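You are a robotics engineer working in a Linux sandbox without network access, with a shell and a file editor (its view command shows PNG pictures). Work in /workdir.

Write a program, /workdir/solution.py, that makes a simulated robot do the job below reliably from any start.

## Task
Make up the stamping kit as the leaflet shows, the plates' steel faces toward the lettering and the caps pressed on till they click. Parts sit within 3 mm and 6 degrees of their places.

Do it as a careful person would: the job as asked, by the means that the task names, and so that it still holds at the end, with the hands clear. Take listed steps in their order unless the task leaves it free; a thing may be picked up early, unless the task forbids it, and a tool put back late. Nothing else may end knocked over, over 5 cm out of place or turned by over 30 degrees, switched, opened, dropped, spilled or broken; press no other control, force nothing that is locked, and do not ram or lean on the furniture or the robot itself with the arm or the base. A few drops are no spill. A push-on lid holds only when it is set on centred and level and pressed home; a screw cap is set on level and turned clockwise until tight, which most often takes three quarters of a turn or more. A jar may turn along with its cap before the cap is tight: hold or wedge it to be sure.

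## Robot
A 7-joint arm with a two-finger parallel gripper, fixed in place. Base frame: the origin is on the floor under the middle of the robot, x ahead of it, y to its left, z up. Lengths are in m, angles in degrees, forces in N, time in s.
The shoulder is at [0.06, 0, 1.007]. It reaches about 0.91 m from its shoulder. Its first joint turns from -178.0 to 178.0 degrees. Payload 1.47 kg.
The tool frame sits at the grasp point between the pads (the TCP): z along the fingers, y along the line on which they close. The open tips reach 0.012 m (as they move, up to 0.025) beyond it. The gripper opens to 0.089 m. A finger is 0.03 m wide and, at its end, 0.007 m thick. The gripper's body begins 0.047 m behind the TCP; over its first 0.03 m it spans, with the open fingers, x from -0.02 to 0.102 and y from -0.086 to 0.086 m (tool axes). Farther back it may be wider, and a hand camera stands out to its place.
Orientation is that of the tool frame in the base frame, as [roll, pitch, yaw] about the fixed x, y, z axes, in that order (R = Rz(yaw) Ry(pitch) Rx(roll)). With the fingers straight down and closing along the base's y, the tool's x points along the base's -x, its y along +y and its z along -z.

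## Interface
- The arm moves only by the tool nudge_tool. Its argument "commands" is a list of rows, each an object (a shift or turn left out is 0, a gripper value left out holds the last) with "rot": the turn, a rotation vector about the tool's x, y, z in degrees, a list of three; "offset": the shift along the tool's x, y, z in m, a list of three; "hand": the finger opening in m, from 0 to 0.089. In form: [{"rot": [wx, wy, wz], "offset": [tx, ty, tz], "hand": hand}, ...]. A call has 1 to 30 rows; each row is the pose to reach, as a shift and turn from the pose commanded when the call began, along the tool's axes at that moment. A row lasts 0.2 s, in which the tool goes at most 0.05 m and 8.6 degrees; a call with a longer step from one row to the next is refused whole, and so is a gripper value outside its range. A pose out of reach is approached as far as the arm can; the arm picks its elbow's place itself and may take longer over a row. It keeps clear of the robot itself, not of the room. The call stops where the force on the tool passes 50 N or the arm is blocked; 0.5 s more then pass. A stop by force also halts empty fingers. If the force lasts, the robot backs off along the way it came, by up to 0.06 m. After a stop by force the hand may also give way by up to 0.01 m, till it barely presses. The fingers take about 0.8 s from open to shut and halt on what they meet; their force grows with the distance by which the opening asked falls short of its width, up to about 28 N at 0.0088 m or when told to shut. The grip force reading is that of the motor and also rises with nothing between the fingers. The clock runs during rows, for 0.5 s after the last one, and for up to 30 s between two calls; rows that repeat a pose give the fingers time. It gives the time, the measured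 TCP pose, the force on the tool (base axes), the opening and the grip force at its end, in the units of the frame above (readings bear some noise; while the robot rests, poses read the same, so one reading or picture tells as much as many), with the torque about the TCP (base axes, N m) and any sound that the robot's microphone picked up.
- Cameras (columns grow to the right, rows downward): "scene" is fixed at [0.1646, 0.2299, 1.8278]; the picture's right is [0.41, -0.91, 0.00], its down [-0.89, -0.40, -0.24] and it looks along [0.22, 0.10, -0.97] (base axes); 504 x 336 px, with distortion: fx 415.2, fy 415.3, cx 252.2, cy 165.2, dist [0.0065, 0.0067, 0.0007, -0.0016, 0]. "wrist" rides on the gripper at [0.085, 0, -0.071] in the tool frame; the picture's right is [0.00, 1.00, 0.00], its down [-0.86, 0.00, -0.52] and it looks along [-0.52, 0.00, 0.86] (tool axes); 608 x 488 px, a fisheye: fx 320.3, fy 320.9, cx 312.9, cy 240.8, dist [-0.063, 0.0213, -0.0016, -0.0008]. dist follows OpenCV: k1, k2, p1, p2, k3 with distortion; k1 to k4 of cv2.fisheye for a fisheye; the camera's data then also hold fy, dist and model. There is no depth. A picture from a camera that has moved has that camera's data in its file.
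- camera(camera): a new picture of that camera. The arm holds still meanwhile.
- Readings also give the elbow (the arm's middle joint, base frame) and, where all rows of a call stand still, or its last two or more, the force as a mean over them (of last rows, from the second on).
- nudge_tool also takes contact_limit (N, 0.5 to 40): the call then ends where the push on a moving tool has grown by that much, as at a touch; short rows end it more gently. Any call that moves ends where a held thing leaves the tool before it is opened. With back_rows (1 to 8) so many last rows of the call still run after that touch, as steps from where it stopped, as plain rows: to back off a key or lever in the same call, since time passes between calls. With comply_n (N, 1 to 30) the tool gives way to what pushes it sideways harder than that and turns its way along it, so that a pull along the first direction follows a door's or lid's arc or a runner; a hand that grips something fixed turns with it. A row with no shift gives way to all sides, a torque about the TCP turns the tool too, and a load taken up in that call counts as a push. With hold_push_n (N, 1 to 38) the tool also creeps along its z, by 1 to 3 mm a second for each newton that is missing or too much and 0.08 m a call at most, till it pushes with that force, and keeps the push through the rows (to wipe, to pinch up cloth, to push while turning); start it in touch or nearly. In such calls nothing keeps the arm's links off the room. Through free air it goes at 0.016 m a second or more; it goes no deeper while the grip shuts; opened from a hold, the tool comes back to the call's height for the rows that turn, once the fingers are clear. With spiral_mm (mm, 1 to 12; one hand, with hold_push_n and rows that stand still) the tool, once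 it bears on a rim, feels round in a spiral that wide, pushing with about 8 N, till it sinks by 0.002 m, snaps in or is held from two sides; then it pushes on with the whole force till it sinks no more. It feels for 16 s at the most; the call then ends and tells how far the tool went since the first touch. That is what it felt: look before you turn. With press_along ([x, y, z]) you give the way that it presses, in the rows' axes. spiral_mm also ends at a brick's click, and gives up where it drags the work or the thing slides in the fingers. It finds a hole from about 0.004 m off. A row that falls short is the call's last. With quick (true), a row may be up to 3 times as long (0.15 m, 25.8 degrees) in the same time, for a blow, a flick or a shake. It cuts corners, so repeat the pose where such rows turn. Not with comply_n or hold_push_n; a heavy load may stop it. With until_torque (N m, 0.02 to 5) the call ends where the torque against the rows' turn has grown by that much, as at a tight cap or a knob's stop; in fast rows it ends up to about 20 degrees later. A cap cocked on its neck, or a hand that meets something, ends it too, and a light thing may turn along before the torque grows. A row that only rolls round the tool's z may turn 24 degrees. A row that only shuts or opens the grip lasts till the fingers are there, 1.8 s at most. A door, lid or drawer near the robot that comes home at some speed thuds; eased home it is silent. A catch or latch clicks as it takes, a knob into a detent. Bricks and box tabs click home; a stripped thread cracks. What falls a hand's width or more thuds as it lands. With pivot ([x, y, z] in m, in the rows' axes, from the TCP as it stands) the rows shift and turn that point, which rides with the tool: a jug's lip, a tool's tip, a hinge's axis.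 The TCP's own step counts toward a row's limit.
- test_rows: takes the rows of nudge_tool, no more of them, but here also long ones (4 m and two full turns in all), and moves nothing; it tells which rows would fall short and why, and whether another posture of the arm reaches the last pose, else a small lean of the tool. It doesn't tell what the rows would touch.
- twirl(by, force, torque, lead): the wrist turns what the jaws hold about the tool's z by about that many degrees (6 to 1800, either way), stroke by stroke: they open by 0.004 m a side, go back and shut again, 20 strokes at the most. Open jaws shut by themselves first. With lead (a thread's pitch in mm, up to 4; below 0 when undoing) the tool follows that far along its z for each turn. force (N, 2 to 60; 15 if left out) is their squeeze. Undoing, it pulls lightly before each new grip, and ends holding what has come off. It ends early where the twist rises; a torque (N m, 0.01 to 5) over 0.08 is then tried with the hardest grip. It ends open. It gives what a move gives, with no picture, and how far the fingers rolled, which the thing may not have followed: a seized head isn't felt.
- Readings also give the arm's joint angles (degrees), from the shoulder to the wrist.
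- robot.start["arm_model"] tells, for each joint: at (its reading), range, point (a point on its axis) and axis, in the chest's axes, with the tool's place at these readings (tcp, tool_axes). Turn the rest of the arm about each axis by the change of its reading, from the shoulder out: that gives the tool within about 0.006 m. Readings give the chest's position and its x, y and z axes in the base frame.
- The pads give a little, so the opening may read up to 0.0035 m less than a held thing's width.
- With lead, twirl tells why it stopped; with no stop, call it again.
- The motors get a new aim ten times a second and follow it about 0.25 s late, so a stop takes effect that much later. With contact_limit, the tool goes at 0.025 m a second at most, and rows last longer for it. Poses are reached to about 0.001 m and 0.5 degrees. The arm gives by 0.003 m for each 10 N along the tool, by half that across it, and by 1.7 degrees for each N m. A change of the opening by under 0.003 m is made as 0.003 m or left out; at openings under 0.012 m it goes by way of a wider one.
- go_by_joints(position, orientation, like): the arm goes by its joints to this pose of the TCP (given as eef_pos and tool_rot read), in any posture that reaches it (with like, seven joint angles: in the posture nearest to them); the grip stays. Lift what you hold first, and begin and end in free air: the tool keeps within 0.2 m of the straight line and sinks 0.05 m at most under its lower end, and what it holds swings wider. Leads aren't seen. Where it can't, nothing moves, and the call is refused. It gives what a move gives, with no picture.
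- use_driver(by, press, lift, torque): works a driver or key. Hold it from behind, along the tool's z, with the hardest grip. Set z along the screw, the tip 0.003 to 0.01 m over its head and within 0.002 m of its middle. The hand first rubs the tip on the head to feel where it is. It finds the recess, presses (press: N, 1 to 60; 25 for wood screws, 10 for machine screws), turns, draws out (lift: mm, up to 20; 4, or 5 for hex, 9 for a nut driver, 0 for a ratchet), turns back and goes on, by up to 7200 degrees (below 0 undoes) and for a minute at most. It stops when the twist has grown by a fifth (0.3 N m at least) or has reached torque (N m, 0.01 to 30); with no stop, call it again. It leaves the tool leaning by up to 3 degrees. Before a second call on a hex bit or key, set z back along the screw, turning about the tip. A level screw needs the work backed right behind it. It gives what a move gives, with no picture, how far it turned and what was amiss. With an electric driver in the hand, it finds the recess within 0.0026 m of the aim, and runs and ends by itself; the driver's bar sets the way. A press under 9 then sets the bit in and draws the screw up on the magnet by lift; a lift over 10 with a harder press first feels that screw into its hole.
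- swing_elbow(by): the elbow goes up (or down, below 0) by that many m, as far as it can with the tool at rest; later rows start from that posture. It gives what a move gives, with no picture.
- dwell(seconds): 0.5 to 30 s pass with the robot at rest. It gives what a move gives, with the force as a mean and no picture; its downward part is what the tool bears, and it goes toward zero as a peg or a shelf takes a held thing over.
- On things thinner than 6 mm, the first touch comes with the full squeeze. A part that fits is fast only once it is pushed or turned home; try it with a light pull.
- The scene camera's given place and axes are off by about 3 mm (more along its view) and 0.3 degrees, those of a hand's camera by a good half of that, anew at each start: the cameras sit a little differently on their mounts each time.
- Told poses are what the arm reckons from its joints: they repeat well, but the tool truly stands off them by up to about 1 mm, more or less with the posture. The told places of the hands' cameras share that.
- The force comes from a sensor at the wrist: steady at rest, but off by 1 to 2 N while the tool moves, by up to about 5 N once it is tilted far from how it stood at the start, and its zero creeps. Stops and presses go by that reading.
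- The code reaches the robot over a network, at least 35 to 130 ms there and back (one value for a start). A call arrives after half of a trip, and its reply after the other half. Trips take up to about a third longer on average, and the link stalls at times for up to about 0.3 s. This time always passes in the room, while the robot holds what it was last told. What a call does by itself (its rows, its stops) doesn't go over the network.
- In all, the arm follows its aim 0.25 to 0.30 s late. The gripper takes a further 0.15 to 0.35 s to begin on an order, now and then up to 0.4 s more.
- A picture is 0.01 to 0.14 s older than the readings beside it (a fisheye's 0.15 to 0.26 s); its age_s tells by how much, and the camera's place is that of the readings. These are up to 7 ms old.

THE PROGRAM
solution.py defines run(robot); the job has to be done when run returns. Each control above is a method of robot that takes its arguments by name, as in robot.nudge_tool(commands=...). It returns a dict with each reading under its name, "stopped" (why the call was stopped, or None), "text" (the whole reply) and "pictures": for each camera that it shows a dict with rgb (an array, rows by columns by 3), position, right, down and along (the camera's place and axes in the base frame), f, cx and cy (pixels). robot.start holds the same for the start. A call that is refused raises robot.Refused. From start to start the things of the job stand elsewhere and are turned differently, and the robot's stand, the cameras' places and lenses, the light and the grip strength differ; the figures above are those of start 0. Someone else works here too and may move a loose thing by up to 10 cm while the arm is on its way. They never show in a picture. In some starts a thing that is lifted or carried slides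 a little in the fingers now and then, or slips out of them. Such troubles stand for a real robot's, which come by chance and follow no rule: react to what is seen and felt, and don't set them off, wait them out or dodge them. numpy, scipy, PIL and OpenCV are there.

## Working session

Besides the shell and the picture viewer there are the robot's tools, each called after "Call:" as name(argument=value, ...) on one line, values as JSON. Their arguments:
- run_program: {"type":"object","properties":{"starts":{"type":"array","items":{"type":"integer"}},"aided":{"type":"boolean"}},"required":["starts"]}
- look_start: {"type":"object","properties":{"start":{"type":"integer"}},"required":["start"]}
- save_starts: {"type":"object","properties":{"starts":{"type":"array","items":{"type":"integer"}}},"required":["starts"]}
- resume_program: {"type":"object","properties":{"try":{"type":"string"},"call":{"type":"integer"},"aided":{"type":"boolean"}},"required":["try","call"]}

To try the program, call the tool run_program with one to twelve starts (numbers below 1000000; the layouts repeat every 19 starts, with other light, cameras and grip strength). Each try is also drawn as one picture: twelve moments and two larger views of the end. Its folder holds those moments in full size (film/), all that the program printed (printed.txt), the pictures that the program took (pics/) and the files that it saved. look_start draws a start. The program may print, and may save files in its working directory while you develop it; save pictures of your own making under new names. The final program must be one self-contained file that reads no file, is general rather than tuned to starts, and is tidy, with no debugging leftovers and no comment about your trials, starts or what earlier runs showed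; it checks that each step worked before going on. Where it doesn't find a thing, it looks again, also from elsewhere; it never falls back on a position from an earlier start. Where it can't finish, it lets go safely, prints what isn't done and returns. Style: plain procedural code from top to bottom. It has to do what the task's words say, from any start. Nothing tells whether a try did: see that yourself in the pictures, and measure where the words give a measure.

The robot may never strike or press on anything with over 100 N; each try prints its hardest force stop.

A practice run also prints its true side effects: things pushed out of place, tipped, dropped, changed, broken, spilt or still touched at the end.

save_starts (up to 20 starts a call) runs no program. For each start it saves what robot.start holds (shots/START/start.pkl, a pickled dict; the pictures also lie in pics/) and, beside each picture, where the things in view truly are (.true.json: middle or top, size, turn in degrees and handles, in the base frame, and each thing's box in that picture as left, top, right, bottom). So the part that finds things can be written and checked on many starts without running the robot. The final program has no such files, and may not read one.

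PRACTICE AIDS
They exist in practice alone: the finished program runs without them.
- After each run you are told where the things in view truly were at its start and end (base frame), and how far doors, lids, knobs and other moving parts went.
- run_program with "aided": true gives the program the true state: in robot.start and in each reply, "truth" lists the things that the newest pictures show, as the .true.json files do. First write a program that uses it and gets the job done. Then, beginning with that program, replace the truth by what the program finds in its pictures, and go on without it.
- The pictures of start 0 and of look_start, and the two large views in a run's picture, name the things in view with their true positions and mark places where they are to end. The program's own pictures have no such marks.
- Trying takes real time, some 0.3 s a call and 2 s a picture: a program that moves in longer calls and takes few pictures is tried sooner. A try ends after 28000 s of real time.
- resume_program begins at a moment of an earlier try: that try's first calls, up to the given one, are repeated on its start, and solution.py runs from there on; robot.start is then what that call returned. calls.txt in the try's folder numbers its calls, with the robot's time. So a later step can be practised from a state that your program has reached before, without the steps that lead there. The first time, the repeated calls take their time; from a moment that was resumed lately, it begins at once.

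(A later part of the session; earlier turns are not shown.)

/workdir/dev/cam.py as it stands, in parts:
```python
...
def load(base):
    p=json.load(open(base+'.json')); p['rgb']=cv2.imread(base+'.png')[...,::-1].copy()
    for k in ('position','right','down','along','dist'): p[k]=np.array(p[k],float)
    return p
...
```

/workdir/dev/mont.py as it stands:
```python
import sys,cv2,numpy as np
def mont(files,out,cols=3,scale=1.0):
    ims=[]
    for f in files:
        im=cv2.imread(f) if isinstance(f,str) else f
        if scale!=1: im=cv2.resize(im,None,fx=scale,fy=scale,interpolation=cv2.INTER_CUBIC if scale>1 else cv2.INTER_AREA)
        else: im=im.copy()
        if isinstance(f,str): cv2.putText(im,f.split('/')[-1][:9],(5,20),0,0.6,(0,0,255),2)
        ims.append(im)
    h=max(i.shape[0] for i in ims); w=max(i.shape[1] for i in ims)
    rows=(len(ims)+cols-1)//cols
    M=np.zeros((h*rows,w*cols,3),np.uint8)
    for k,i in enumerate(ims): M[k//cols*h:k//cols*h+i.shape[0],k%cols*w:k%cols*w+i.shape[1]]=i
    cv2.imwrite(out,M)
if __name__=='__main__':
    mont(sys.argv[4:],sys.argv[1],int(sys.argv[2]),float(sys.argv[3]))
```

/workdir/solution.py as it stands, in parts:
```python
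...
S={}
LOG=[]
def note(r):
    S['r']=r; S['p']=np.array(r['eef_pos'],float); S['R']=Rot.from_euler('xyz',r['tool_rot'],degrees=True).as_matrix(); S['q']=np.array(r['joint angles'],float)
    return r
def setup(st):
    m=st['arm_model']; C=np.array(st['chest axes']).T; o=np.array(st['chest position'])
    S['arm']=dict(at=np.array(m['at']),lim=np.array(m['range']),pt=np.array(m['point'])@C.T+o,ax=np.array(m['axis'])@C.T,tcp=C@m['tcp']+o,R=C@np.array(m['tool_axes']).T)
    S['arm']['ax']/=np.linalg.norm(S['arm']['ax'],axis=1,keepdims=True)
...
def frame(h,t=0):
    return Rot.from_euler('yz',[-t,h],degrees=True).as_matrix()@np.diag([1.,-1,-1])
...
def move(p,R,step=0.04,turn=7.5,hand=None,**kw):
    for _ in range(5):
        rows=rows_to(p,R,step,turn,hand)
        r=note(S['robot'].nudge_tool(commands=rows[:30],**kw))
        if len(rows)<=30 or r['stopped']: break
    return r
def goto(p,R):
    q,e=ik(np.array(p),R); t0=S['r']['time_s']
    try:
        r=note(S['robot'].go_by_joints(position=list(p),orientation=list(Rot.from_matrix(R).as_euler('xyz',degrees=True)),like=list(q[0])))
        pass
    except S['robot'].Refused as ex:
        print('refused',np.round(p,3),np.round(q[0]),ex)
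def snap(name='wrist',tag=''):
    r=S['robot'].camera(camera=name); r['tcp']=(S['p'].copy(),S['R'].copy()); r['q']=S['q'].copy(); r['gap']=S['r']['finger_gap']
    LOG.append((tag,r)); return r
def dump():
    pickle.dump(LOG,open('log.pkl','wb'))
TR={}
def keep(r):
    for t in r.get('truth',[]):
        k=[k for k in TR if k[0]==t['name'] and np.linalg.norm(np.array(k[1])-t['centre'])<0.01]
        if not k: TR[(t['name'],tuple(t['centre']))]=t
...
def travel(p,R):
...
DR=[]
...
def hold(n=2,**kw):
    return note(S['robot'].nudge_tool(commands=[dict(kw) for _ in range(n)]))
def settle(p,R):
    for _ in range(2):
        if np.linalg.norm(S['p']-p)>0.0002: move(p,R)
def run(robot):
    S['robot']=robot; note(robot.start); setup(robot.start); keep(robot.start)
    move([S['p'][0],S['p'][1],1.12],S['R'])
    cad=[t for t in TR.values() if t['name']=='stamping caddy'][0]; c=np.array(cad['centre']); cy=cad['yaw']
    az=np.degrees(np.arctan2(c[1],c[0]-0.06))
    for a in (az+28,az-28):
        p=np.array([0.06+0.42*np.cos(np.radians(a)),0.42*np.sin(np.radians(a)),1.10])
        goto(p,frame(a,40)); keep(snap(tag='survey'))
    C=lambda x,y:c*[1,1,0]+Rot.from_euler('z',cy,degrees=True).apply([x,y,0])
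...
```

```bash
cd /workdir && sed 's/stopped in row \([0-9]*\): the force on the tool changed by as much as was asked; the commanded pose now lies on the row.s line, as far along as the tool got/STOP\1/g; s/\[.mean force.*$//' runs/009_start14/printed.txt | grep -v "shut2\|hover\| down" | cut -c1-260 | head -100; grep -i "click\|sound\|heard" runs/009_start14/printed.txt | cut -c1-400
```

```text
teal stamper barrel [0.657, 0.181, 0.768]
   shut [0.6569 0.1807 0.7948] F [0.1, 0.1, 0.0] gap 0.034 24.6 t 19.4 None 
   up [0.6571 0.1812 0.93  ] F [0.0, 0.0, -0.3] gap 0.034 24.8 t 23.2 None 
   in [0.4369 0.3679 0.8006] F [-0.2, 0.0, 0.3] gap 0.034 25.3 t 32.0 STOP14 ["STOP14"] ['stopped in row 14']
   depth 0.0159
   open [0.4369 0.368  0.8006] F [0.0, 0.3, -0.1] gap 0.0419 0.1 t 33.9 None 
    [('teal stamper barrel', [0.437, 0.368, 0.774], 0, -68.0, [0.754, 0.794])]
purple stamper barrel [0.698, 0.138, 0.768]
   shut [0.6978 0.1384 0.794 ] F [-0.1, 0.4, -0.2] gap 0.0337 24.6 t 48.2 None 
   up [0.6984 0.1375 0.9301] F [0.1, 0.2, -0.4] gap 0.0337 24.7 t 51.9 None 
   in [0.4717 0.3329 0.7999] F [0.0, 0.0, 0.3] gap 0.0337 24.7 t 61.0 STOP14 ["STOP14"] ['stopped in row 14']
   depth 0.0166
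   open [0.4717 0.3316 0.8   ] F [0.1, 0.3, -0.3] gap 0.0419 0.1 t 62.3 None 
    [('purple stamper barrel', [0.472, 0.332, 0.774], 0, -103.0, [0.754, 0.794])]
pink stamper barrel [0.618, 0.248, 0.768]
   shut [0.6183 0.2482 0.7952] F [0.1, 0.5, 1.8] gap 0.0337 24.7 t 75.8 None 
   up [0.6181 0.2482 0.9292] F [0.2, 0.3, -0.6] gap 0.0337 24.5 t 79.5 None 
   in [0.5081 0.2971 0.8013] F [-0.3, 0.3, 0.4] gap 0.0337 24.5 t 88.5 STOP14 ["STOP14"] ['stopped in row 14']
   depth 0.0152
   open [0.5081 0.2971 0.8013] F [0.0, 0.4, -0.1] gap 0.0429 0.1 t 89.8 None 
    [('pink stamper barrel', [0.508, 0.298, 0.774], 0, -55.0, [0.754, 0.794])]
silicone head [0.567, 0.095, 0.761]
   shut [0.5673 0.0956 0.7836] F [0.1, 0.3, -0.1] gap 0.0251 25.4 t 102.8 None 
   up [0.5671 0.0947 0.9302] F [0.1, 0.2, -0.2] gap 0.0251 25.0 t 106.4 None 
   in [0.4376 0.3674 0.8197] F [0.1, 0.1, 0.4] gap 0.0251 24.8 t 115.4 STOP14 ["STOP14"] ['stopped in row 14']
   depth 0.0163
   open [0.4376 0.3674 0.8197] F [0.4, 0.1, -0.4] gap 0.0353 0.1 t 116.7 None 
    [('teal stamper barrel', [0.437, 0.368, 0.774], 0, -68.0, [0.754, 0.794]), ('silicone head', [0.437, 0.368, 0.797], 0, -91.0, [0.784, 0.809])]
silicone head [0.621, 0.062, 0.761]
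   shut [0.6207 0.0617 0.7833] F [0.2, 0.2, -0.3] gap 0.0251 24.5 t 130.5 None 
   up [0.6206 0.0624 0.9301] F [0.5, 0.3, -0.7] gap 0.0251 25.4 t 134.1 None 
   in [0.4725 0.3331 0.8193] F [0.6, 0.4, -0.1] gap 0.0251 24.8 t 142.9 STOP15 ["STOP15"] ['stopped in row 15']
   depth 0.0167
   press 8 [0.4728 0.333  0.8192] F [-0.7, -0.4, 7.3] gap 0.0251 24.1 t 145.1 None 
   press 15 [0.473  0.3335 0.819 ] F [-3.4, -2.6, 14.5] gap 0.0251 24.6 t 147.3 None 
   open [0.4728 0.3334 0.8191] F [0.5, 0.3, -0.5] gap 0.0353 0.0 t 149.1 None 
    [('purple stamper barrel', [0.472, 0.333, 0.774], 0, -103.0, [0.754, 0.794]), ('silicone head', [0.473, 0.333, 0.797], 0, 0.0, [0.784, 0.809])]
stamper cap [0.57, 0.181, 0.762]
   shut [0.5704 0.1809 0.781 ] F [0.5, 0.1, -0.3] gap 0.0356 24.8 t 163.2 None 
   up [0.5694 0.1808 0.9301] F [0.6, 0.1, -0.5] gap 0.0356 24.5 t 167.0 None 
   in [0.4367 0.3679 0.8202] F [0.2, -0.2, 0.4] gap 0.0356 24.5 t 176.9 STOP20 ["STOP20"] ['stopped in row 20']
   depth 0.0273
   press 8 [0.4369 0.3686 0.82  ] F [-1.7, -1.0, 6.7] gap 0.0356 24.9 t 179.1 None 
   press 15 [0.4369 0.3689 0.8198] F [-4.7, -3.5, 13.8] gap 0.0356 24.5 t 181.3 None 
   press 25 [0.4368 0.3689 0.8076] F [-5.9, -4.6, 17.2] gap 0.0347 23.0 t 183.5 None 
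   press 35 [0.4368 0.3689 0.7949] F [-12.2, -11.4, 35.5] gap 0.0343 22.0 t 185.8 None 
   open [0.4364 0.3688 0.7948] F [0.5, 0.2, -0.5] gap 0.0436 0.0 t 188.0 None 
    [('teal stamper barrel', [0.437, 0.369, 0.774], 0, -72.0, [0.754, 0.794]), ('silicone head', [0.437, 0.368, 0.797], 0, -95.0, [0.784, 0.809]), ('stamper cap', [0.437, 0.369, 0.8], 0, -120.0, [0.786, 0.815])]
white mini polish [0.172, 0.48, 0.777]
   shut [0.1713 0.4798 0.808 ] F [0.4, 0.2, -0.3] gap 0.0155 24.3 t 205.5 None 
   up [0.1723 0.48   0.9299] F [0.5, 0.4, -0.9] gap 0.0155 25.3 t 209.3 None 
   in [0.3634 0.3226 0.8141] F [0.6, 0.1, -0.1] gap 0.0155 24.3 t 217.7 STOP14 ["STOP14"] ['stopped in row 14']
   depth 0.0164
   open [0.3634 0.3227 0.8141] F [0.7, 0.2, -0.5] gap 0.0224 0.1 t 219.6 None 
    [('white mini polish', [0.363, 0.323, 0.783], 0, 49.0, [0.754, 0.812])]
gold mini polish [0.106, 0.573, 0.777]
   shut [0.1051 0.5724 0.8075] F [0.7, 0.2, -0.6] gap 0.0152 25.4 t 232.9 None 
   up [0.1065 0.5729 0.93  ] F [0.8, 0.3, -1.0] gap 0.0152 25.6 t 236.5 None 
   in [0.3929 0.2934 0.8135] F [0.8, 0.3, -0.4] gap 0.0152 24.7 t 247.4 STOP14 ["STOP14"] ['stopped in row 14']
   depth 0.017
   open [0.3928 0.2933 0.8135] F [0.6, 0.2, -0.5] gap 0.0224 0.0 t 248.8 None 
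    [('gold mini polish', [0.393, 0.293, 0.783], 0, -121.0, [0.754, 0.812])]
blue backed plate [0.228, 0.567, 0.785]
   shut [0.2284 0.5668 0.8304] F [0.7, 0.0, -0.5] gap 0.0026 22.1 t 264.4 None 
   up [0.2268 0.5667 0.9498] F [0.6, 0.0, -1.0] gap 0.0026 22.0 t 268.0 None 
   in [0.3792 0.4501 0.8364] F [0.3, -0.6, -0.3] gap 0.0026 22.3 t 276.1 STOP15 ["STOP15"] ['stopped in row 15']
   depth 0.0161
   open [0.3792 0.4501 0.8364] F [0.7, 0.0, -0.4] gap 0.0109 0.0 t 277.4 None 
    [('blue backed plate', [0.378, 0.451, 0.791], 0, -45.0, [0.754, 0.828])]
yellow backed plate [0.276, 0.615, 0.785]
   shut [0.2762 0.6146 0.8301] F [0.6, 0.0, -0.3] gap 0.0026 21.9 t 291.2 None 
   up [0.2751 0.6153 0.9498] F [0.6, 0.1, -0.9] gap 0.0026 22.5 t 296.1 None 
   in [0.3564 0.4276 0.836 ] F [0.4, -0.3, -0.3] gap 0.0026 21.9 t 304.7 STOP15 ["STOP15"] ['stopped in row 15']
   depth 0.0165
   open [0.3564 0.4276 0.836 ] F [0.5, -0.1, -0.5] gap 0.0109 0.0 t 306.0 None 
    [('yellow backed plate', [0.356, 0.428, 0.791], 0, -45.0, [0.754, 0.828])]
red backed plate [0.252, 0.591, 0.785]
   shut [0.2528 0.5916 0.8302] F [0.4, -0.2, -0.6] gap 0.0026 22.3 t 319.6 None 
   up [0.2513 0.5906 0.9505] F [0.6, 0.0, -1.1] gap 0.0026 21.9 t 323.0 None 
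   in [0.3336 0.4054 0.8362] F [0.4, 0.0, -0.3] gap 0.0026 22.6 t 331.2 STOP14 ["STOP14"] ['stopped in row 14']
   depth 0.0163
   open [0.3336 0.404  0.8362] F [0.6, 0.1, -0.6] gap 0.0109 0.1 t 332.5 None 
    [('red backed plate', [0.335, 0.407, 0.791], 5, -45.0, [0.754, 0.828])]
plain scraper [0.204, 0.543, 0.773]
   shut [0.2046 0.5432 0.8068] F [0.8, 0.3, -0.5] gap 0.002 21.2 t 344.8 None 
   up [0.2034 0.5426 0.9498] F [0.7, 0.4, -0.8] gap 0.002 21.0 t 348.4 None 
   in [0.2935 0.3854 0.8269] F [0.4, -0.2, -0.5] gap 0.002 21.6 t 356.8 STOP6 ["STOP6"] ['stopped in row 6']
   depth 0.0016
   open [0.2935 0.3854 0.827 ] F [0.7, 0.2, -0.7] gap 0.0099 0.0 t 358.3 None 
    [('plain scraper', [0.294, 0.385, 0.779], 0, -45.0, [0.754, 0.804])]
   press 25 [0.4368 0.3689 0.8076] F [-5.9, -4.6, 17.2] gap 0.0347 23.0 t 183.5 None ['mean force: [-6.67, -5.67, 19.15]', 'heard: snap'] ['mean force', 'heard']
```

```bash
cd /workdir && python3 - <<'E'
import sys,pickle; sys.path.insert(0,'dev')
from mont import mont
import cv2
L=pickle.load(open('runs/009_start14/log.pkl','rb'))[:-2]
print([t for t,r in L])
ims=[]
for k in (0,3,5,7,9,12):
    for tag,r in L[2+5*k:7+5*k]:
        ims.append(cv2.resize(r['pictures']['wrist']['rgb'][190:430,173:453,::-1],None,fx=1.1,fy=1.1,interpolation=cv2.INTER_CUBIC))
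mont(ims,'/tmp/a.png',5)
E
```

```text
['survey', 'survey', 'pre teal stamper barrel', 'hand teal stamper barrel', 'hover teal stamper barrel', 'in teal stamper barrel', 'after teal stamper barrel', 'pre purple stamper barrel', 'hand purple stamper barrel', 'hover purple stamper barrel', 'in purple stamper barrel', 'after purple stamper barrel', 'pre pink stamper barrel', 'hand pink stamper barrel', 'hover pink stamper barrel', 'in pink stamper barrel', 'after pink stamper barrel', 'pre silicone head', 'hand silicone head', 'hover silicone head', 'in silicone head', 'after silicone head', 'pre silicone head', 'hand silicone head', 'hover silicone head', 'in silicone head', 'after silicone head', 'pre stamper cap', 'hand stamper cap', 'hover stamper cap', 'in stamper cap', 'after stamper cap', 'pre white mini polish', 'hand white mini polish', 'hover white mini polish', 'in white mini polish', 'after white mini polish', 'pre gold mini polish', 'hand gold mini polish', 'hover gold mini polish', 'in gold mini polish', 'after gold mini polish', 'pre blue backed plate', 'hand blue backed plate', 'hover blue backed plate', 'in blue backed plate', 'after blue backed plate', 'pre yellow backed plate', 'hand yellow backed plate', 'hover yellow backed plate', 'in yellow backed plate', 'after yellow backed plate', 'pre red backed plate', 'hand red backed plate', 'hover red backed plate', 'in red backed plate', 'after red backed plate', 'pre plain scraper', 'hand plain scraper', 'hover plain scraper', 'in plain scraper', 'after plain scraper', 'end', 'end', 'end']
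```

View /tmp/a.png

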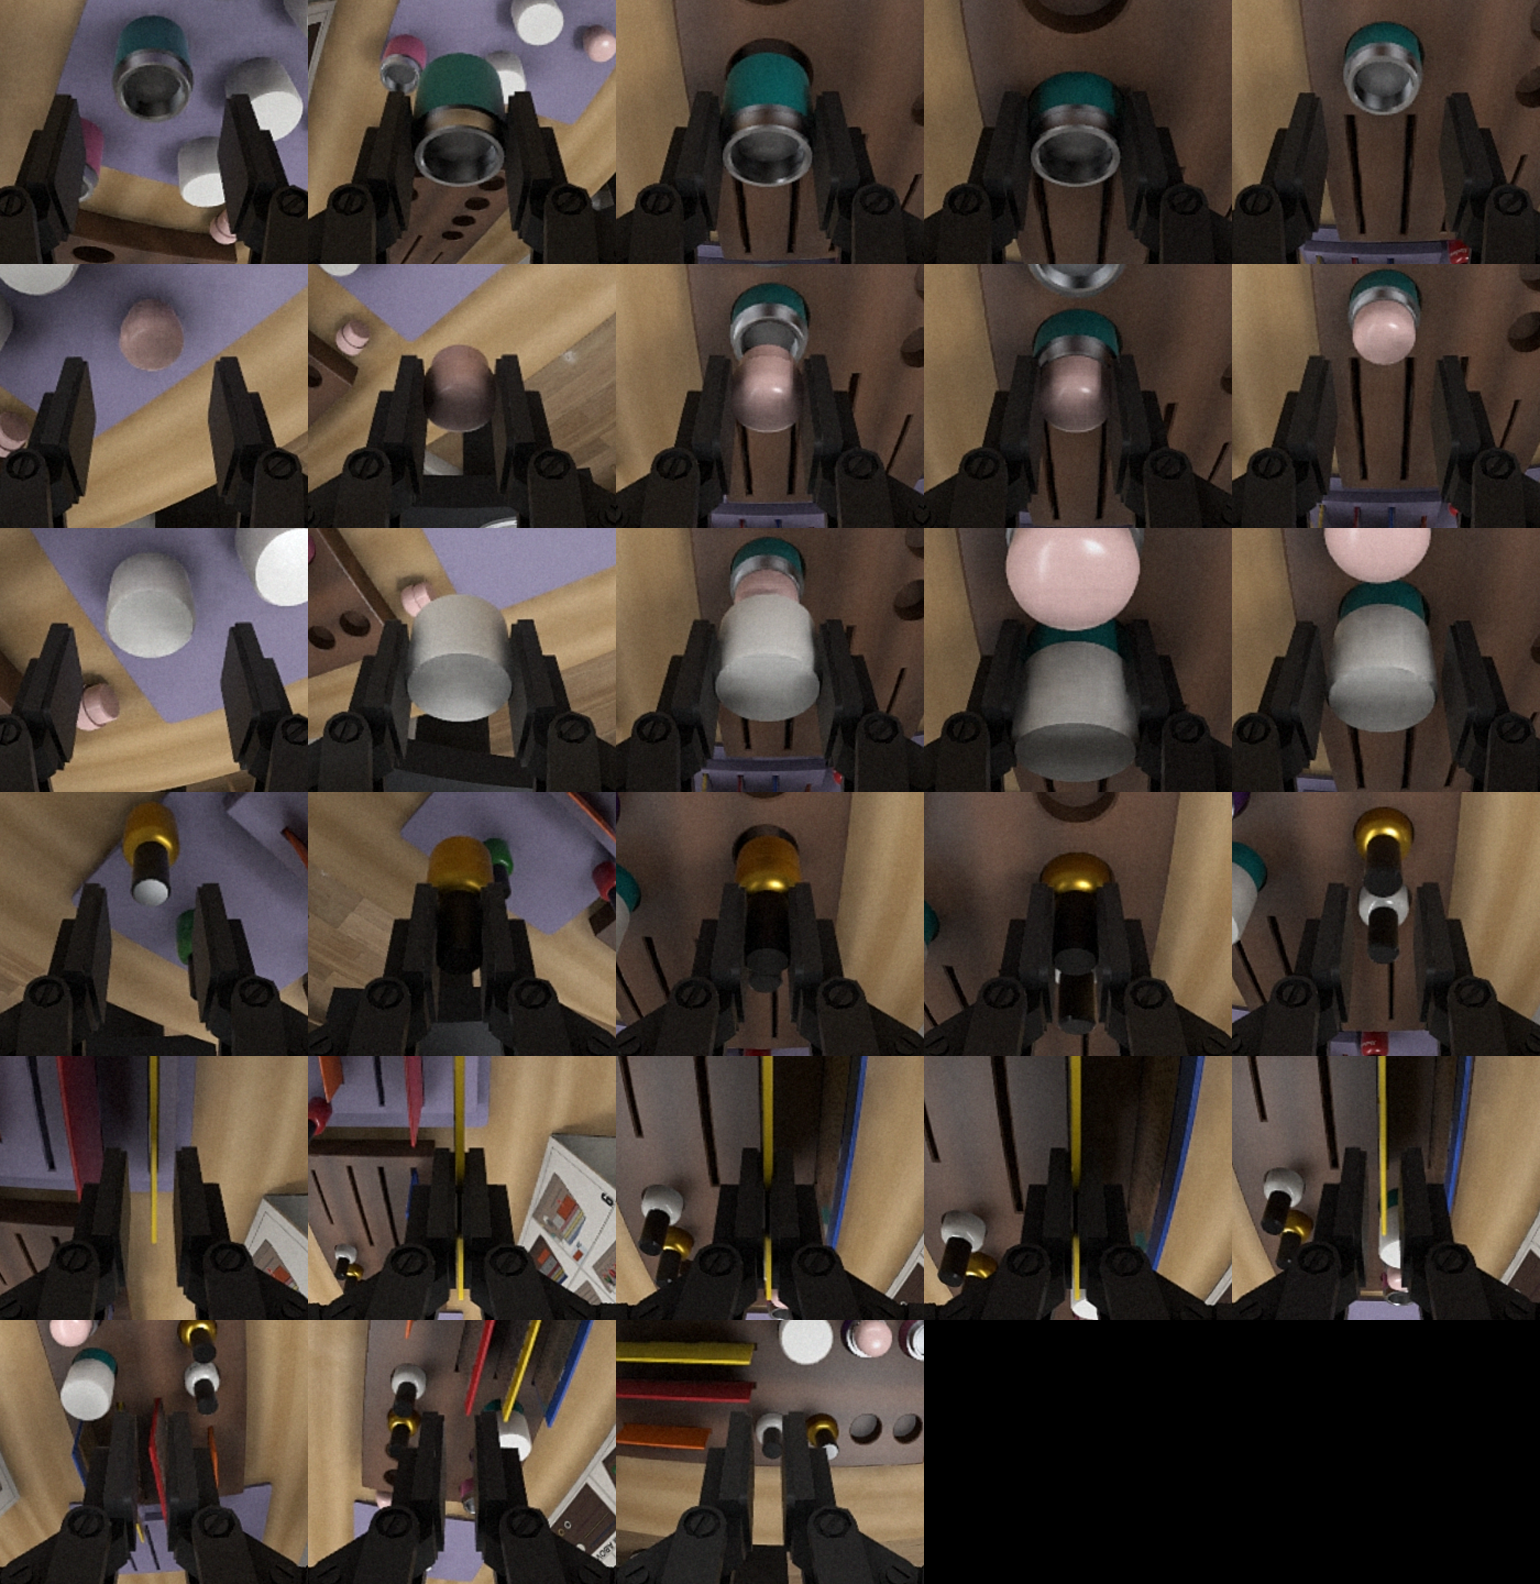

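```bash
cd /workdir
cp solution.py dev/exp1.py && python3 - <<'E'
src=open('dev/exp1.py').read()
head=src[:src.index('def run(robot):')]
head=head.replace("    return r\ndef setup","    watch(r)\n    return r\ndef setup",1)
body='''
W={}
def watch(r):
    if 'name' not in W: return
    ts=[t for t in r.get('truth',[]) if t['name']==W['name']]
    if not ts: return
    t=min(ts,key=lambda t:np.linalg.norm(np.array(t['centre'])-S['p']-(S['R']@W['rel'] if 'rel' in W else 0)))
    rel=S['R'].T@(np.array(t['centre'])-S['p'])
    if 'rel' in W and (np.linalg.norm(rel-W['rel'])>.0025 or abs(t['tilt']-W['tilt'])>2 or r.get('heard')):
        print('  SLIP',W['name'],W['stage'],'t',r['time_s'],np.round(1000*(rel-W['rel'])),t['tilt'],t['centre'],'tcp',np.round(S['p'],3),'gap',r['finger_gap'],r['finger_force'],r.get('heard'),(r['stopped'] or '')[:150])
    W['rel']=rel; W['tilt']=t['tilt']
def run(robot):
    S['robot']=robot; note(robot.start); setup(robot.start); keep(robot.start)
    move([S['p'][0],S['p'][1],1.12],S['R'])
    cad=[t for t in TR.values() if t['name']=='stamping caddy'][0]; c=np.array(cad['centre']); cy=cad['yaw']
    az=np.degrees(np.arctan2(c[1],c[0]-0.06))
    for a in (az+28,az-28):
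        p=np.array([0.06+0.42*np.cos(np.radians(a)),0.42*np.sin(np.radians(a)),1.10])
        goto(p,frame(a,40)); hold(2); keep(snap(tag='survey'))
    C=lambda x,y:c*[1,1,0]+Rot.from_euler('z',cy,degrees=True).apply([x,y,0])
    T=list(TR.values())
    azi=lambda p:np.degrees(np.arctan2(p[1],p[0]-.06))
    wrap=lambda a:(a+180)%360-180
    def one(t,tip,w,xy,ztop,cap=False,flat=False,opening=.016):
        p=np.array(t['centre']); p[2]=t['foot_top_z'][0]+tip+.0245
        T.remove(t)
        if flat:
            h=min((t['yaw'],t['yaw']+180),key=lambda h:max(abs(wrap(h-azi(p))),abs(wrap(h+cy-t['yaw']-azi(xy))))); h2=h+cy-t['yaw']
        else:
            def clear(h):
                y=frame(h)[:,1]
                return min(np.linalg.norm((p+s*y*.033-o['centre'])[:2]) for o in T for s in (1,-1))
            h=max(azi(p)+np.arange(-120,121,10),key=lambda h:min(clear(h),.05)-1e-6*abs(h-azi(p)))
            h2=min((cy,cy+180),key=lambda h:abs(wrap(h-azi(xy))))
        R=frame(h); R2=frame(h2)
        travel([p[0],p[1],.92],R)
        move(p+[0,0,.035],R,hand=w+opening); settle(p+[0,0,.035],R); r=snap(tag='pre '+t['name'])
        d=min([np.linalg.norm(np.array(u['centre'])-t['centre']) for u in r['truth'] if u['name']==t['name']]+[1])
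        if d>.003: print('  MOVED',t['name'],round(d,3),S['r']['time_s']); move([p[0],p[1],.92],R); return False
        move(p,R,step=.01,contact_limit=6)
        W.update(name=t['name'],stage='shut'); hold(1,hand=0.)
        W['stage']='lift'; move([p[0],p[1],.89+.03*flat],R)
        if S['r']['finger_gap']>w*.5:
            W['stage']='travel'; travel([xy[0],xy[1],.89+.03*flat],R2)
        if S['r']['finger_gap']>w*.5:
            W['stage']='hover'; q=np.array([xy[0],xy[1],ztop+tip+.0245+.006]); move(q,R2); settle(q,R2); snap(tag='hover '+t['name'])
        if S['r']['finger_gap']<w*.5:
            hold(10); r=snap(tag='lost'); print('  LOST',[(u['centre'],u['tilt']) for u in r['truth'] if u['name']==t['name']]); W.clear(); move([S['p'][0],S['p'][1],.92],S['R']); return False
        W['stage']='in'; move(q-[0,0,.03],R2,step=.005,contact_limit=5); W.clear()
        depth=q[2]-.006-S['p'][2]
        hold(1,hand=w+.008)
        move(S['p']+[0,0,.04],R2)
        if cap:
            hold(1,hand=0.); move([xy[0],xy[1],.83],R2,step=.005,contact_limit=4); z=S['p'][2]
            for f in (8,14,20,26,32,38):
                r=note(robot.nudge_tool(commands=[{}]*5,hold_push_n=f))
                if r.get('heard'): break
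            F=r['ft_force']; move(S['p']+[0,0,.01],R2); move([xy[0],xy[1],.83],R2,step=.005,contact_limit=4)
            print('  cap',f,F,r.get('heard'),round(z,4),round(S['p'][2],4))
        r=S['r']
        print('  ',t['name'][:6],'%.1f'%(depth*1000),[u['tilt'] for u in r['truth'] if u['name']==t['name'] and np.linalg.norm((np.array(u['centre'])-xy)[:2])<.02],end=';')
        move([S['p'][0],S['p'][1],.92],R2)
        return True
    get=lambda n:[t for t in T if t['name'].startswith(n) and t['tilt']<3 and np.hypot(t['centre'][0]-.06,t['centre'][1])<.71]
    xs=[x for n,x in (('teal',.0241),('purple',.0743),('pink',.1243)) if get(n) and one(get(n)[0],.019,.034,C(x,.042),.77)]
    xs=[x for x,t in zip(xs,get('silicone')) if one(t,.0115,.027,C(x,.042),.794)]
    for x,t in zip(xs,get('stamper cap')): one(t,.008,.036,C(x,.042),.809,cap=True)
    for n,x in (('white',.0043),('gold',.0454),('red m',.0864),('green',.1274)):
        if get(n): one(get(n)[0],.036,.0145,C(x,-.042),.77)
    for n,y in (('blue',.06),('yellow',.028),('red b',-.0043)): one(get(n)[0],.058,.003,C(-.075,y),.77,flat=True,opening=.013)
    one(get('plain')[0],.034,.002,C(-.09,-.0466),.77,flat=True,opening=.013)
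    for h,el in ((az-100,59),(az+100,59)):
        R=frame(h,el-59); cam=c-0.3*(R@np.array([-.5165,0,.8563])); travel(cam-R@np.array([.085,0,-.07]),R); hold(2); snap(tag='end')
    LOG.append(('truth',list(TR.values()))); LOG.append(('drift',DR))
    dump()
'''
open('solution.py','w').write(head+body)
E
```

```text
(no output)
```

Call:
run_program(starts=[27,28,33,46,47,52,65,66], aided=true)

```text
start 27: the program ran to its end; ended at 346 s after 266 calls; force stops 0; side effects: none; picture: runs/010_start27/film.png
truly, at the start (base frame, m): stamping caddy middle [0.44, -0.095, 0.755], turned -90.0 degrees; teal stamper barrel middle [0.492, -0.38, 0.768], turned -90.0 degrees; silicone head middle [0.331, -0.287, 0.761], turned 139.0 degrees; purple stamper barrel middle [0.492, -0.44, 0.768], turned -90.0 degrees; silicone head middle [0.266, -0.384, 0.754], turned -100.0 degrees; pink stamper barrel middle [0.492, -0.32, 0.768], turned -90.0 degrees; silicone head middle [0.342, -0.453, 0.761], turned -40.0 degrees; white mini polish middle [0.323, 0.055, 0.769], turned 85.0 degrees; gold mini polish middle [0.405, 0.348, 0.754], turned -16.0 degrees; red mini polish middle [0.389, 0.145, 0.777], turned 97.0 degrees; green mini polish middle [0.34, 0.217, 0.777], turned -90.0 degrees; blue backed plate middle [0.457, 0.194, 0.785], turned -90.0 degrees; yellow backed plate middle [0.525, 0.193, 0.785], turned -90.0 degrees; red backed plate middle [0.491, 0.193, 0.785], turned -90.0 degrees; plain scraper middle [0.423, 0.194, 0.773], turned -90.0 degrees; stamper cap middle [0.43, -0.32, 0.762], turned -90.0 degrees
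truly, at the end (base frame, m): stamping caddy middle [0.44, -0.095, 0.755], turned -90.0 degrees; teal stamper barrel middle [0.483, -0.119, 0.774], turned -48.0 degrees; silicone head middle [0.266, -0.384, 0.754], turned -100.0 degrees; pink stamper barrel middle [0.482, -0.219, 0.774], turned -153.0 degrees; white mini polish middle [0.399, -0.099, 0.783], turned -17.0 degrees; gold mini polish middle [0.405, 0.348, 0.754], turned -16.0 degrees; red mini polish middle [0.399, -0.18, 0.783], turned -16.0 degrees; green mini polish middle [0.397, -0.222, 0.783], turned 141.0 degrees; blue backed plate middle [0.5, -0.021, 0.791], turned -90.0 degrees; yellow backed plate middle [0.47, -0.02, 0.791], turned -90.0 degrees; red backed plate middle [0.436, -0.019, 0.791], turned -90.0 degrees; plain scraper middle [0.394, -0.005, 0.779], turned -90.0 degrees; stamper cap middle [0.483, -0.119, 0.8], turned -119.0 degrees; stamper cap middle [0.481, -0.169, 0.8], turned -135.0 degrees; stamper cap middle [0.437, -0.482, 0.76], turned 98.0 degrees; parts board middle [0.425, 0.194, 0.751], turned -90.0 degrees
   teal s 17.2 [0];   purple 17.0 [0];   pink s 16.1 [0];   silico 9.8 [0];   silico 9.9 [0];  cap 20 [-6.1, 1.5, 21.0] snap 0.8407 0.8397
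   stampe 22.3 [0];  cap 14 [-2.5, 1.5, 13.3] snap 0.8409 0.8397
   stampe 22.6 [0];   white  15.8 [0];   red mi 16.2 [0];   green  15.9 [0];   blue b 15.9 [0];   yellow 16.9 [3];   red ba 1.0 [0];   plain  15.8 [0];

start 28: the program ran to its end; ended at 314 s after 246 calls; force stops 0; side effects: none; picture: runs/010_start28/film.png
truly, at the start (base frame, m): stamping caddy middle [0.45, 0.264, 0.755], turned 34.0 degrees; teal stamper barrel middle [0.687, 0.15, 0.768], turned -45.0 degrees; silicone head middle [0.495, 0.052, 0.753], turned 35.0 degrees; purple stamper barrel middle [0.73, 0.107, 0.768], turned -45.0 degrees; silicone head middle [0.565, 0.053, 0.761], turned 132.0 degrees; pink stamper barrel middle [0.645, 0.192, 0.768], turned -45.0 degrees; silicone head middle [0.626, 0.028, 0.761], turned -126.0 degrees; white mini polish middle [0.225, 0.466, 0.777], turned 137.0 degrees; gold mini polish middle [0.135, 0.533, 0.777], turned -106.0 degrees; red mini polish middle [0.32, 0.418, 0.769], turned -62.0 degrees; green mini polish middle [0.163, 0.478, 0.777], turned -39.0 degrees; blue backed plate middle [0.255, 0.554, 0.785], turned -39.0 degrees; yellow backed plate middle [0.298, 0.606, 0.785], turned -39.0 degrees; red backed plate middle [0.277, 0.58, 0.785], turned -39.0 degrees; plain scraper middle [0.234, 0.527, 0.773], turned -39.0 degrees; stamper cap middle [0.573, 0.156, 0.762], turned 44.0 degrees
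truly, at the end (base frame, m): stamping caddy middle [0.45, 0.264, 0.755], turned 34.0 degrees; teal stamper barrel middle [0.446, 0.312, 0.774], turned 0.0 degrees; silicone head middle [0.495, 0.052, 0.753], turned 35.0 degrees; purple stamper barrel middle [0.695, 0.156, 0.768], turned -43.0 degrees; pink stamper barrel middle [0.529, 0.369, 0.774], turned -30.0 degrees; silicone head middle [0.529, 0.368, 0.797], turned -95.0 degrees; white mini polish middle [0.477, 0.231, 0.783], turned 50.0 degrees; gold mini polish middle [0.512, 0.255, 0.783], turned -154.0 degrees; red mini polish middle [0.545, 0.277, 0.783], turned -87.0 degrees; green mini polish middle [0.579, 0.3, 0.783], turned -83.0 degrees; blue backed plate middle [0.352, 0.273, 0.791], turned 34.0 degrees; yellow backed plate middle [0.372, 0.244, 0.791], turned 34.0 degrees; red backed plate middle [0.391, 0.218, 0.791], turned 34.0 degrees; plain scraper middle [0.401, 0.174, 0.779], turned 34.0 degrees; stamper cap middle [0.446, 0.312, 0.8], turned 62.0 degrees; stamper cap middle [0.643, 0.106, 0.762], turned -45.0 degrees
   teal s 1.5 [14];  MOVED purple stamper barrel 0.06 36.2
   pink s 2.7 [0];   silico 10.3 [0];   silico 9.8 [0];  cap 14 [-3.3, -3.4, 14.6] snap 0.8403 0.8393
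   stampe 15.7 [0];   white  16.9 [0];   gold m 16.6 [0];   red mi 15.9 [0];   green  15.9 [0];   blue b 2.0 [5];   yellow 15.3 [0];   red ba 16.1 [0];   plain  15.4 [0];

start 33: the program ran to its end; ended at 346 s after 262 calls; force stops 0; side effects: none; picture: runs/010_start33/film.png
truly, at the start (base frame, m): stamping caddy middle [0.39, 0.355, 0.755], turned -45.0 degrees; teal stamper barrel middle [0.657, 0.181, 0.768], turned -46.0 degrees; silicone head middle [0.484, 0.188, 0.753], turned 47.0 degrees; purple stamper barrel middle [0.698, 0.138, 0.768], turned -46.0 degrees; silicone head middle [0.567, 0.095, 0.761], turned -46.0 degrees; pink stamper barrel middle [0.618, 0.248, 0.768], turned 15.0 degrees; silicone head middle [0.621, 0.061, 0.761], turned 52.0 degrees; white mini polish middle [0.172, 0.48, 0.777], turned 42.0 degrees; gold mini polish middle [0.106, 0.573, 0.777], turned 9.0 degrees; red mini polish middle [0.233, 0.467, 0.777], turned 82.0 degrees; green mini polish middle [0.129, 0.501, 0.777], turned -45.0 degrees; blue backed plate middle [0.228, 0.567, 0.785], turned -45.0 degrees; yellow backed plate middle [0.276, 0.615, 0.785], turned -45.0 degrees; red backed plate middle [0.252, 0.591, 0.785], turned -45.0 degrees; plain scraper middle [0.204, 0.543, 0.773], turned -45.0 degrees; stamper cap middle [0.57, 0.181, 0.762], turned -46.0 degrees
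truly, at the end (base frame, m): stamping caddy middle [0.39, 0.355, 0.755], turned -45.0 degrees; teal stamper barrel middle [0.436, 0.368, 0.774], turned -67.0 degrees; silicone head middle [0.484, 0.188, 0.753], turned 47.0 degrees; purple stamper barrel middle [0.472, 0.332, 0.774], turned -104.0 degrees; pink stamper barrel middle [0.507, 0.297, 0.774], turned -54.0 degrees; white mini polish middle [0.364, 0.322, 0.783], turned 50.0 degrees; gold mini polish middle [0.392, 0.292, 0.783], turned -122.0 degrees; red mini polish middle [0.421, 0.264, 0.783], turned -32.0 degrees; green mini polish middle [0.45, 0.235, 0.783], turned -173.0 degrees; blue backed plate middle [0.379, 0.45, 0.791], turned -45.0 degrees; yellow backed plate middle [0.355, 0.428, 0.791], turned -45.0 degrees; red backed plate middle [0.333, 0.405, 0.791], turned -45.0 degrees; plain scraper middle [0.292, 0.386, 0.779], turned -45.0 degrees; stamper cap middle [0.436, 0.368, 0.8], turned -108.0 degrees; stamper cap middle [0.612, 0.138, 0.762], turned -46.0 degrees; stamper cap middle [0.654, 0.095, 0.762], turned -46.0 degrees
   teal s 15.9 [0];   purple 15.6 [0];   pink s 17.1 [0];   silico 9.8 [0];   silico 9.7 [0];  cap 20 [-4.1, -4.5, 19.9] snap 0.8401 0.8391
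   stampe 17.1 [0];   white  16.8 [0];   gold m 15.7 [0];   red mi 16.8 [0];   green  15.5 [0];   blue b 15.8 [0];   yellow 15.4 [0];   red ba 15.6 [0];   plain  16.1 [0];

start 46: the program ran to its end; ended at 301 s after 236 calls; force stops 0; side effects: none; picture: runs/010_start46/film.png
truly, at the start (base frame, m): stamping caddy middle [0.44, -0.095, 0.755], turned -90.0 degrees; teal stamper barrel middle [0.492, -0.38, 0.768], turned -90.0 degrees; silicone head middle [0.331, -0.287, 0.761], turned 139.0 degrees; purple stamper barrel middle [0.492, -0.44, 0.768], turned -90.0 degrees; silicone head middle [0.266, -0.384, 0.754], turned -100.0 degrees; pink stamper barrel middle [0.492, -0.32, 0.768], turned -90.0 degrees; silicone head middle [0.342, -0.453, 0.761], turned -40.0 degrees; white mini polish middle [0.323, 0.056, 0.769], turned 85.0 degrees; gold mini polish middle [0.405, 0.349, 0.754], turned -16.0 degrees; red mini polish middle [0.389, 0.145, 0.777], turned 97.0 degrees; green mini polish middle [0.34, 0.217, 0.777], turned -90.0 degrees; blue backed plate middle [0.457, 0.194, 0.785], turned -90.0 degrees; yellow backed plate middle [0.525, 0.193, 0.785], turned -90.0 degrees; red backed plate middle [0.491, 0.194, 0.785], turned -90.0 degrees; plain scraper middle [0.423, 0.194, 0.773], turned -90.0 degrees; stamper cap middle [0.43, -0.32, 0.762], turned -90.0 degrees
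truly, at the end (base frame, m): stamping caddy middle [0.44, -0.095, 0.755], turned -90.0 degrees; teal stamper barrel middle [0.482, -0.12, 0.774], turned -119.0 degrees; purple stamper barrel middle [0.483, -0.169, 0.774], turned -134.0 degrees; silicone head middle [0.266, -0.384, 0.754], turned -100.0 degrees; pink stamper barrel middle [0.482, -0.219, 0.774], turned -148.0 degrees; silicone head middle [0.482, -0.169, 0.797], turned -74.0 degrees; white mini polish middle [0.398, -0.098, 0.783], turned -20.0 degrees; gold mini polish middle [0.405, 0.349, 0.754], turned -16.0 degrees; red mini polish middle [0.398, -0.181, 0.783], turned -16.0 degrees; green mini polish middle [0.398, -0.223, 0.783], turned 142.0 degrees; blue backed plate middle [0.5, -0.021, 0.791], turned -90.0 degrees; yellow backed plate middle [0.525, 0.194, 0.785], turned -90.0 degrees; red backed plate middle [0.439, -0.02, 0.791], turned -90.0 degrees; plain scraper middle [0.394, -0.006, 0.779], turned -90.0 degrees; stamper cap middle [0.482, -0.12, 0.8], turned -138.0 degrees; stamper cap middle [0.43, -0.38, 0.762], turned -90.0 degrees
   teal s 17.1 [0];   purple 15.8 [0];   pink s 1.9 [0];   silico 9.6 [0];   silico 8.1 [0];  cap 14 [-4.3, 1.5, 14.8] snap 0.8402 0.8388
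   stampe 22.8 [0];   white  2.2 [0];   red mi 16.4 [0];   green  16.0 [0];   blue b 16.3 [0];  SLIP yellow backed plate lift t 243.7 [ 0. -1. 90.] 0 [0.525, 0.194, 0.785] tcp [0.525 0.193 0.92 ] gap 0.0 23.1 None stopped in row 3: the held thing left the tool; the commanded pose is now the measured one
  LOST [([0.525, 0.194, 0.785], 0)]
   red ba 15.6 [5];   plain  16.5 [0];

start 47: the program ran to its end; ended at 324 s after 248 calls; force stops 0; side effects: none; picture: runs/010_start47/film.png
truly, at the start (base frame, m): stamping caddy middle [0.45, 0.264, 0.755], turned 34.0 degrees; teal stamper barrel middle [0.687, 0.15, 0.768], turned -45.0 degrees; silicone head middle [0.495, 0.052, 0.753], turned 35.0 degrees; purple stamper barrel middle [0.73, 0.107, 0.768], turned -45.0 degrees; silicone head middle [0.565, 0.053, 0.761], turned 132.0 degrees; pink stamper barrel middle [0.645, 0.192, 0.768], turned -45.0 degrees; silicone head middle [0.626, 0.028, 0.761], turned -126.0 degrees; white mini polish middle [0.225, 0.466, 0.777], turned 137.0 degrees; gold mini polish middle [0.135, 0.533, 0.777], turned -106.0 degrees; red mini polish middle [0.32, 0.418, 0.769], turned -62.0 degrees; green mini polish middle [0.163, 0.478, 0.777], turned -39.0 degrees; blue backed plate middle [0.255, 0.554, 0.785], turned -39.0 degrees; yellow backed plate middle [0.298, 0.606, 0.785], turned -39.0 degrees; red backed plate middle [0.277, 0.58, 0.785], turned -39.0 degrees; plain scraper middle [0.234, 0.527, 0.773], turned -39.0 degrees; stamper cap middle [0.573, 0.156, 0.762], turned 44.0 degrees
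truly, at the end (base frame, m): stamping caddy middle [0.45, 0.264, 0.755], turned 34.0 degrees; teal stamper barrel middle [0.447, 0.312, 0.774], turned 0.0 degrees; silicone head middle [0.495, 0.052, 0.753], turned 35.0 degrees; purple stamper barrel middle [0.661, 0.147, 0.768], turned -47.0 degrees; pink stamper barrel middle [0.529, 0.368, 0.774], turned -30.0 degrees; silicone head middle [0.529, 0.367, 0.797], turned -95.0 degrees; white mini polish middle [0.476, 0.231, 0.783], turned 50.0 degrees; gold mini polish middle [0.511, 0.254, 0.783], turned -168.0 degrees; red mini polish middle [0.546, 0.277, 0.783], turned -86.0 degrees; green mini polish middle [0.579, 0.3, 0.783], turned -83.0 degrees; blue backed plate middle [0.354, 0.271, 0.791], turned 34.0 degrees; yellow backed plate middle [0.372, 0.244, 0.791], turned 34.0 degrees; red backed plate middle [0.39, 0.218, 0.791], turned 34.0 degrees; plain scraper middle [0.401, 0.175, 0.779], turned 34.0 degrees; stamper cap middle [0.447, 0.312, 0.8], turned 60.0 degrees; stamper cap middle [0.643, 0.106, 0.762], turned -45.0 degrees
   teal s 2.8 [0];  MOVED purple stamper barrel 0.08 36.0
   pink s -1.2 [0];   silico 1.8 [0];   silico 9.2 [0];  cap 20 [-6.1, -4.1, 20.6] snap 0.8398 0.8389
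   stampe 16.8 [0];   white  16.0 [0];   gold m 2.5 [0];   red mi 16.2 [0];   green  15.9 [0];   blue b 16.4 [0];   yellow 16.0 [0];   red ba 15.8 [0];   plain  1.5 [4];

start 52: the program ran to its end; ended at 346 s after 262 calls; force stops 0; side effects: none; picture: runs/010_start52/film.png
truly, at the start (base frame, m): stamping caddy middle [0.39, 0.355, 0.755], turned -45.0 degrees; teal stamper barrel middle [0.657, 0.181, 0.768], turned -46.0 degrees; silicone head middle [0.484, 0.188, 0.753], turned 47.0 degrees; purple stamper barrel middle [0.698, 0.138, 0.768], turned -46.0 degrees; silicone head middle [0.567, 0.095, 0.761], turned -46.0 degrees; pink stamper barrel middle [0.618, 0.248, 0.768], turned 15.0 degrees; silicone head middle [0.621, 0.061, 0.761], turned 52.0 degrees; white mini polish middle [0.172, 0.48, 0.777], turned 42.0 degrees; gold mini polish middle [0.106, 0.573, 0.777], turned 9.0 degrees; red mini polish middle [0.233, 0.467, 0.777], turned 82.0 degrees; green mini polish middle [0.129, 0.501, 0.777], turned -45.0 degrees; blue backed plate middle [0.228, 0.567, 0.785], turned -45.0 degrees; yellow backed plate middle [0.276, 0.615, 0.785], turned -45.0 degrees; red backed plate middle [0.252, 0.591, 0.785], turned -45.0 degrees; plain scraper middle [0.204, 0.543, 0.773], turned -45.0 degrees; stamper cap middle [0.57, 0.181, 0.762], turned -46.0 degrees
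truly, at the end (base frame, m): stamping caddy middle [0.39, 0.355, 0.755], turned -45.0 degrees; teal stamper barrel middle [0.436, 0.368, 0.774], turned -60.0 degrees; silicone head middle [0.484, 0.188, 0.753], turned 47.0 degrees; purple stamper barrel middle [0.472, 0.333, 0.774], turned -103.0 degrees; pink stamper barrel middle [0.508, 0.298, 0.774], turned -63.0 degrees; white mini polish middle [0.364, 0.322, 0.783], turned 51.0 degrees; gold mini polish middle [0.392, 0.294, 0.783], turned -120.0 degrees; red mini polish middle [0.422, 0.265, 0.783], turned -33.0 degrees; green mini polish middle [0.45, 0.237, 0.783], turned -174.0 degrees; blue backed plate middle [0.379, 0.45, 0.791], turned -45.0 degrees; yellow backed plate middle [0.356, 0.428, 0.791], turned -45.0 degrees; red backed plate middle [0.334, 0.405, 0.791], turned -45.0 degrees; plain scraper middle [0.293, 0.386, 0.779], turned -45.0 degrees; stamper cap middle [0.436, 0.368, 0.8], turned -111.0 degrees; stamper cap middle [0.612, 0.138, 0.762], turned -46.0 degrees; stamper cap middle [0.654, 0.095, 0.762], turned -46.0 degrees
   teal s 3.7 [0];   purple 15.7 [0];   pink s 1.5 [0];   silico 10.9 [0];   silico 10.1 [0];  cap 20 [-4.8, -5.0, 21.0] snap 0.8401 0.8389
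   stampe 16.4 [0];   white  15.6 [0];   gold m 16.8 [0];   red mi 16.7 [0];   green  16.3 [0];   blue b 16.5 [0];   yellow 15.8 [0];   red ba 15.5 [0];   plain  0.8 [0];

start 65: the program ran to its end; ended at 320 s after 243 calls; force stops 0; side effects: none; picture: runs/010_start65/film.png
truly, at the start (base frame, m): stamping caddy middle [0.44, -0.095, 0.755], turned -90.0 degrees; teal stamper barrel middle [0.492, -0.38, 0.768], turned -90.0 degrees; silicone head middle [0.331, -0.287, 0.761], turned 139.0 degrees; purple stamper barrel middle [0.492, -0.44, 0.768], turned -90.0 degrees; silicone head middle [0.266, -0.384, 0.754], turned -100.0 degrees; pink stamper barrel middle [0.492, -0.32, 0.768], turned -90.0 degrees; silicone head middle [0.342, -0.453, 0.761], turned -40.0 degrees; white mini polish middle [0.323, 0.056, 0.769], turned 85.0 degrees; gold mini polish middle [0.405, 0.349, 0.754], turned -16.0 degrees; red mini polish middle [0.389, 0.145, 0.777], turned 97.0 degrees; green mini polish middle [0.34, 0.217, 0.777], turned -90.0 degrees; blue backed plate middle [0.457, 0.194, 0.785], turned -90.0 degrees; yellow backed plate middle [0.525, 0.193, 0.785], turned -90.0 degrees; red backed plate middle [0.491, 0.194, 0.785], turned -90.0 degrees; plain scraper middle [0.423, 0.194, 0.773], turned -90.0 degrees; stamper cap middle [0.43, -0.32, 0.762], turned -90.0 degrees
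truly, at the end (base frame, m): stamping caddy middle [0.44, -0.095, 0.755], turned -90.0 degrees; teal stamper barrel middle [0.482, -0.119, 0.774], turned -118.0 degrees; purple stamper barrel middle [0.483, -0.169, 0.774], turned -134.0 degrees; silicone head middle [0.266, -0.384, 0.754], turned -100.0 degrees; pink stamper barrel middle [0.482, -0.22, 0.774], turned -154.0 degrees; silicone head middle [0.482, -0.169, 0.797], turned -72.0 degrees; white mini polish middle [0.398, -0.1, 0.783], turned -17.0 degrees; gold mini polish middle [0.405, 0.349, 0.754], turned -16.0 degrees; red mini polish middle [0.399, -0.181, 0.783], turned -16.0 degrees; green mini polish middle [0.398, -0.223, 0.783], turned 142.0 degrees; blue backed plate middle [0.5, -0.021, 0.791], turned -90.0 degrees; yellow backed plate middle [0.468, -0.019, 0.791], turned -90.0 degrees; red backed plate middle [0.435, -0.02, 0.791], turned -90.0 degrees; plain scraper middle [0.393, -0.006, 0.779], turned -90.0 degrees; stamper cap middle [0.482, -0.119, 0.8], turned -139.0 degrees; stamper cap middle [0.43, -0.38, 0.762], turned -90.0 degrees
   teal s 16.0 [0];   purple 16.0 [0];   pink s 16.1 [0];   silico 10.1 [0];   silico 10.9 [0];  cap 20 [-5.8, 2.2, 20.9] snap 0.8399 0.8389
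   stampe 21.3 [0];   white  15.6 [0];   red mi 16.3 [0];   green  16.8 [0];   blue b 15.7 [2];   yellow 16.1 [0];   red ba 16.2 [0];   plain  16.4 [0];

start 66: the program ran to its end; ended at 318 s after 251 calls; force stops 0; side effects: none; picture: runs/010_start66/film.png
truly, at the start (base frame, m): stamping caddy middle [0.45, 0.264, 0.755], turned 34.0 degrees; teal stamper barrel middle [0.687, 0.15, 0.768], turned -45.0 degrees; silicone head middle [0.495, 0.052, 0.753], turned 35.0 degrees; purple stamper barrel middle [0.73, 0.107, 0.768], turned -45.0 degrees; silicone head middle [0.565, 0.053, 0.761], turned 132.0 degrees; pink stamper barrel middle [0.645, 0.192, 0.768], turned -45.0 degrees; silicone head middle [0.626, 0.028, 0.761], turned -126.0 degrees; white mini polish middle [0.225, 0.466, 0.777], turned 137.0 degrees; gold mini polish middle [0.135, 0.533, 0.777], turned -106.0 degrees; red mini polish middle [0.32, 0.418, 0.769], turned -62.0 degrees; green mini polish middle [0.163, 0.478, 0.777], turned -39.0 degrees; blue backed plate middle [0.255, 0.554, 0.785], turned -39.0 degrees; yellow backed plate middle [0.298, 0.606, 0.785], turned -39.0 degrees; red backed plate middle [0.277, 0.58, 0.785], turned -39.0 degrees; plain scraper middle [0.234, 0.527, 0.773], turned -39.0 degrees; stamper cap middle [0.573, 0.156, 0.762], turned 44.0 degrees
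truly, at the end (base frame, m): stamping caddy middle [0.45, 0.264, 0.755], turned 34.0 degrees; teal stamper barrel middle [0.447, 0.313, 0.774], turned 7.0 degrees; silicone head middle [0.495, 0.052, 0.753], turned 35.0 degrees; purple stamper barrel middle [0.488, 0.341, 0.774], turned -20.0 degrees; pink stamper barrel middle [0.53, 0.368, 0.774], turned -29.0 degrees; silicone head middle [0.488, 0.341, 0.797], turned -95.0 degrees; white mini polish middle [0.478, 0.232, 0.783], turned 50.0 degrees; gold mini polish middle [0.512, 0.255, 0.783], turned -155.0 degrees; red mini polish middle [0.545, 0.278, 0.783], turned -86.0 degrees; green mini polish middle [0.579, 0.301, 0.783], turned -83.0 degrees; blue backed plate middle [0.354, 0.27, 0.791], turned 34.0 degrees; yellow backed plate middle [0.299, 0.605, 0.785], turned -39.0 degrees; red backed plate middle [0.39, 0.218, 0.791], turned 34.0 degrees; plain scraper middle [0.403, 0.176, 0.779], turned 34.0 degrees; stamper cap middle [0.447, 0.313, 0.8], turned 65.0 degrees; stamper cap middle [0.643, 0.106, 0.762], turned -45.0 degrees
   teal s 2.5 [0];   purple 16.1 [0];   pink s 15.9 [0];   silico 10.5 [0];   silico 10.2 [0];  cap 26 [-7.2, -6.3, 26.0] snap 0.84 0.8387
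   stampe 16.0 [0];   white  16.3 [0];   gold m 16.1 [0];   red mi 15.6 [0];   green  16.2 [0];   blue b 15.9 [0];  SLIP yellow backed plate lift t 261.5 [ 0. -0. 89.] 0 [0.299, 0.605, 0.785] tcp [0.298 0.605 0.919] gap 0.0 22.6 None stopped in row 3: the held thing left the tool; the commanded pose is now the measured one
  LOST [([0.299, 0.606, 0.785], 0)]
   red ba 15.7 [0];   plain  0.3 [0];
```

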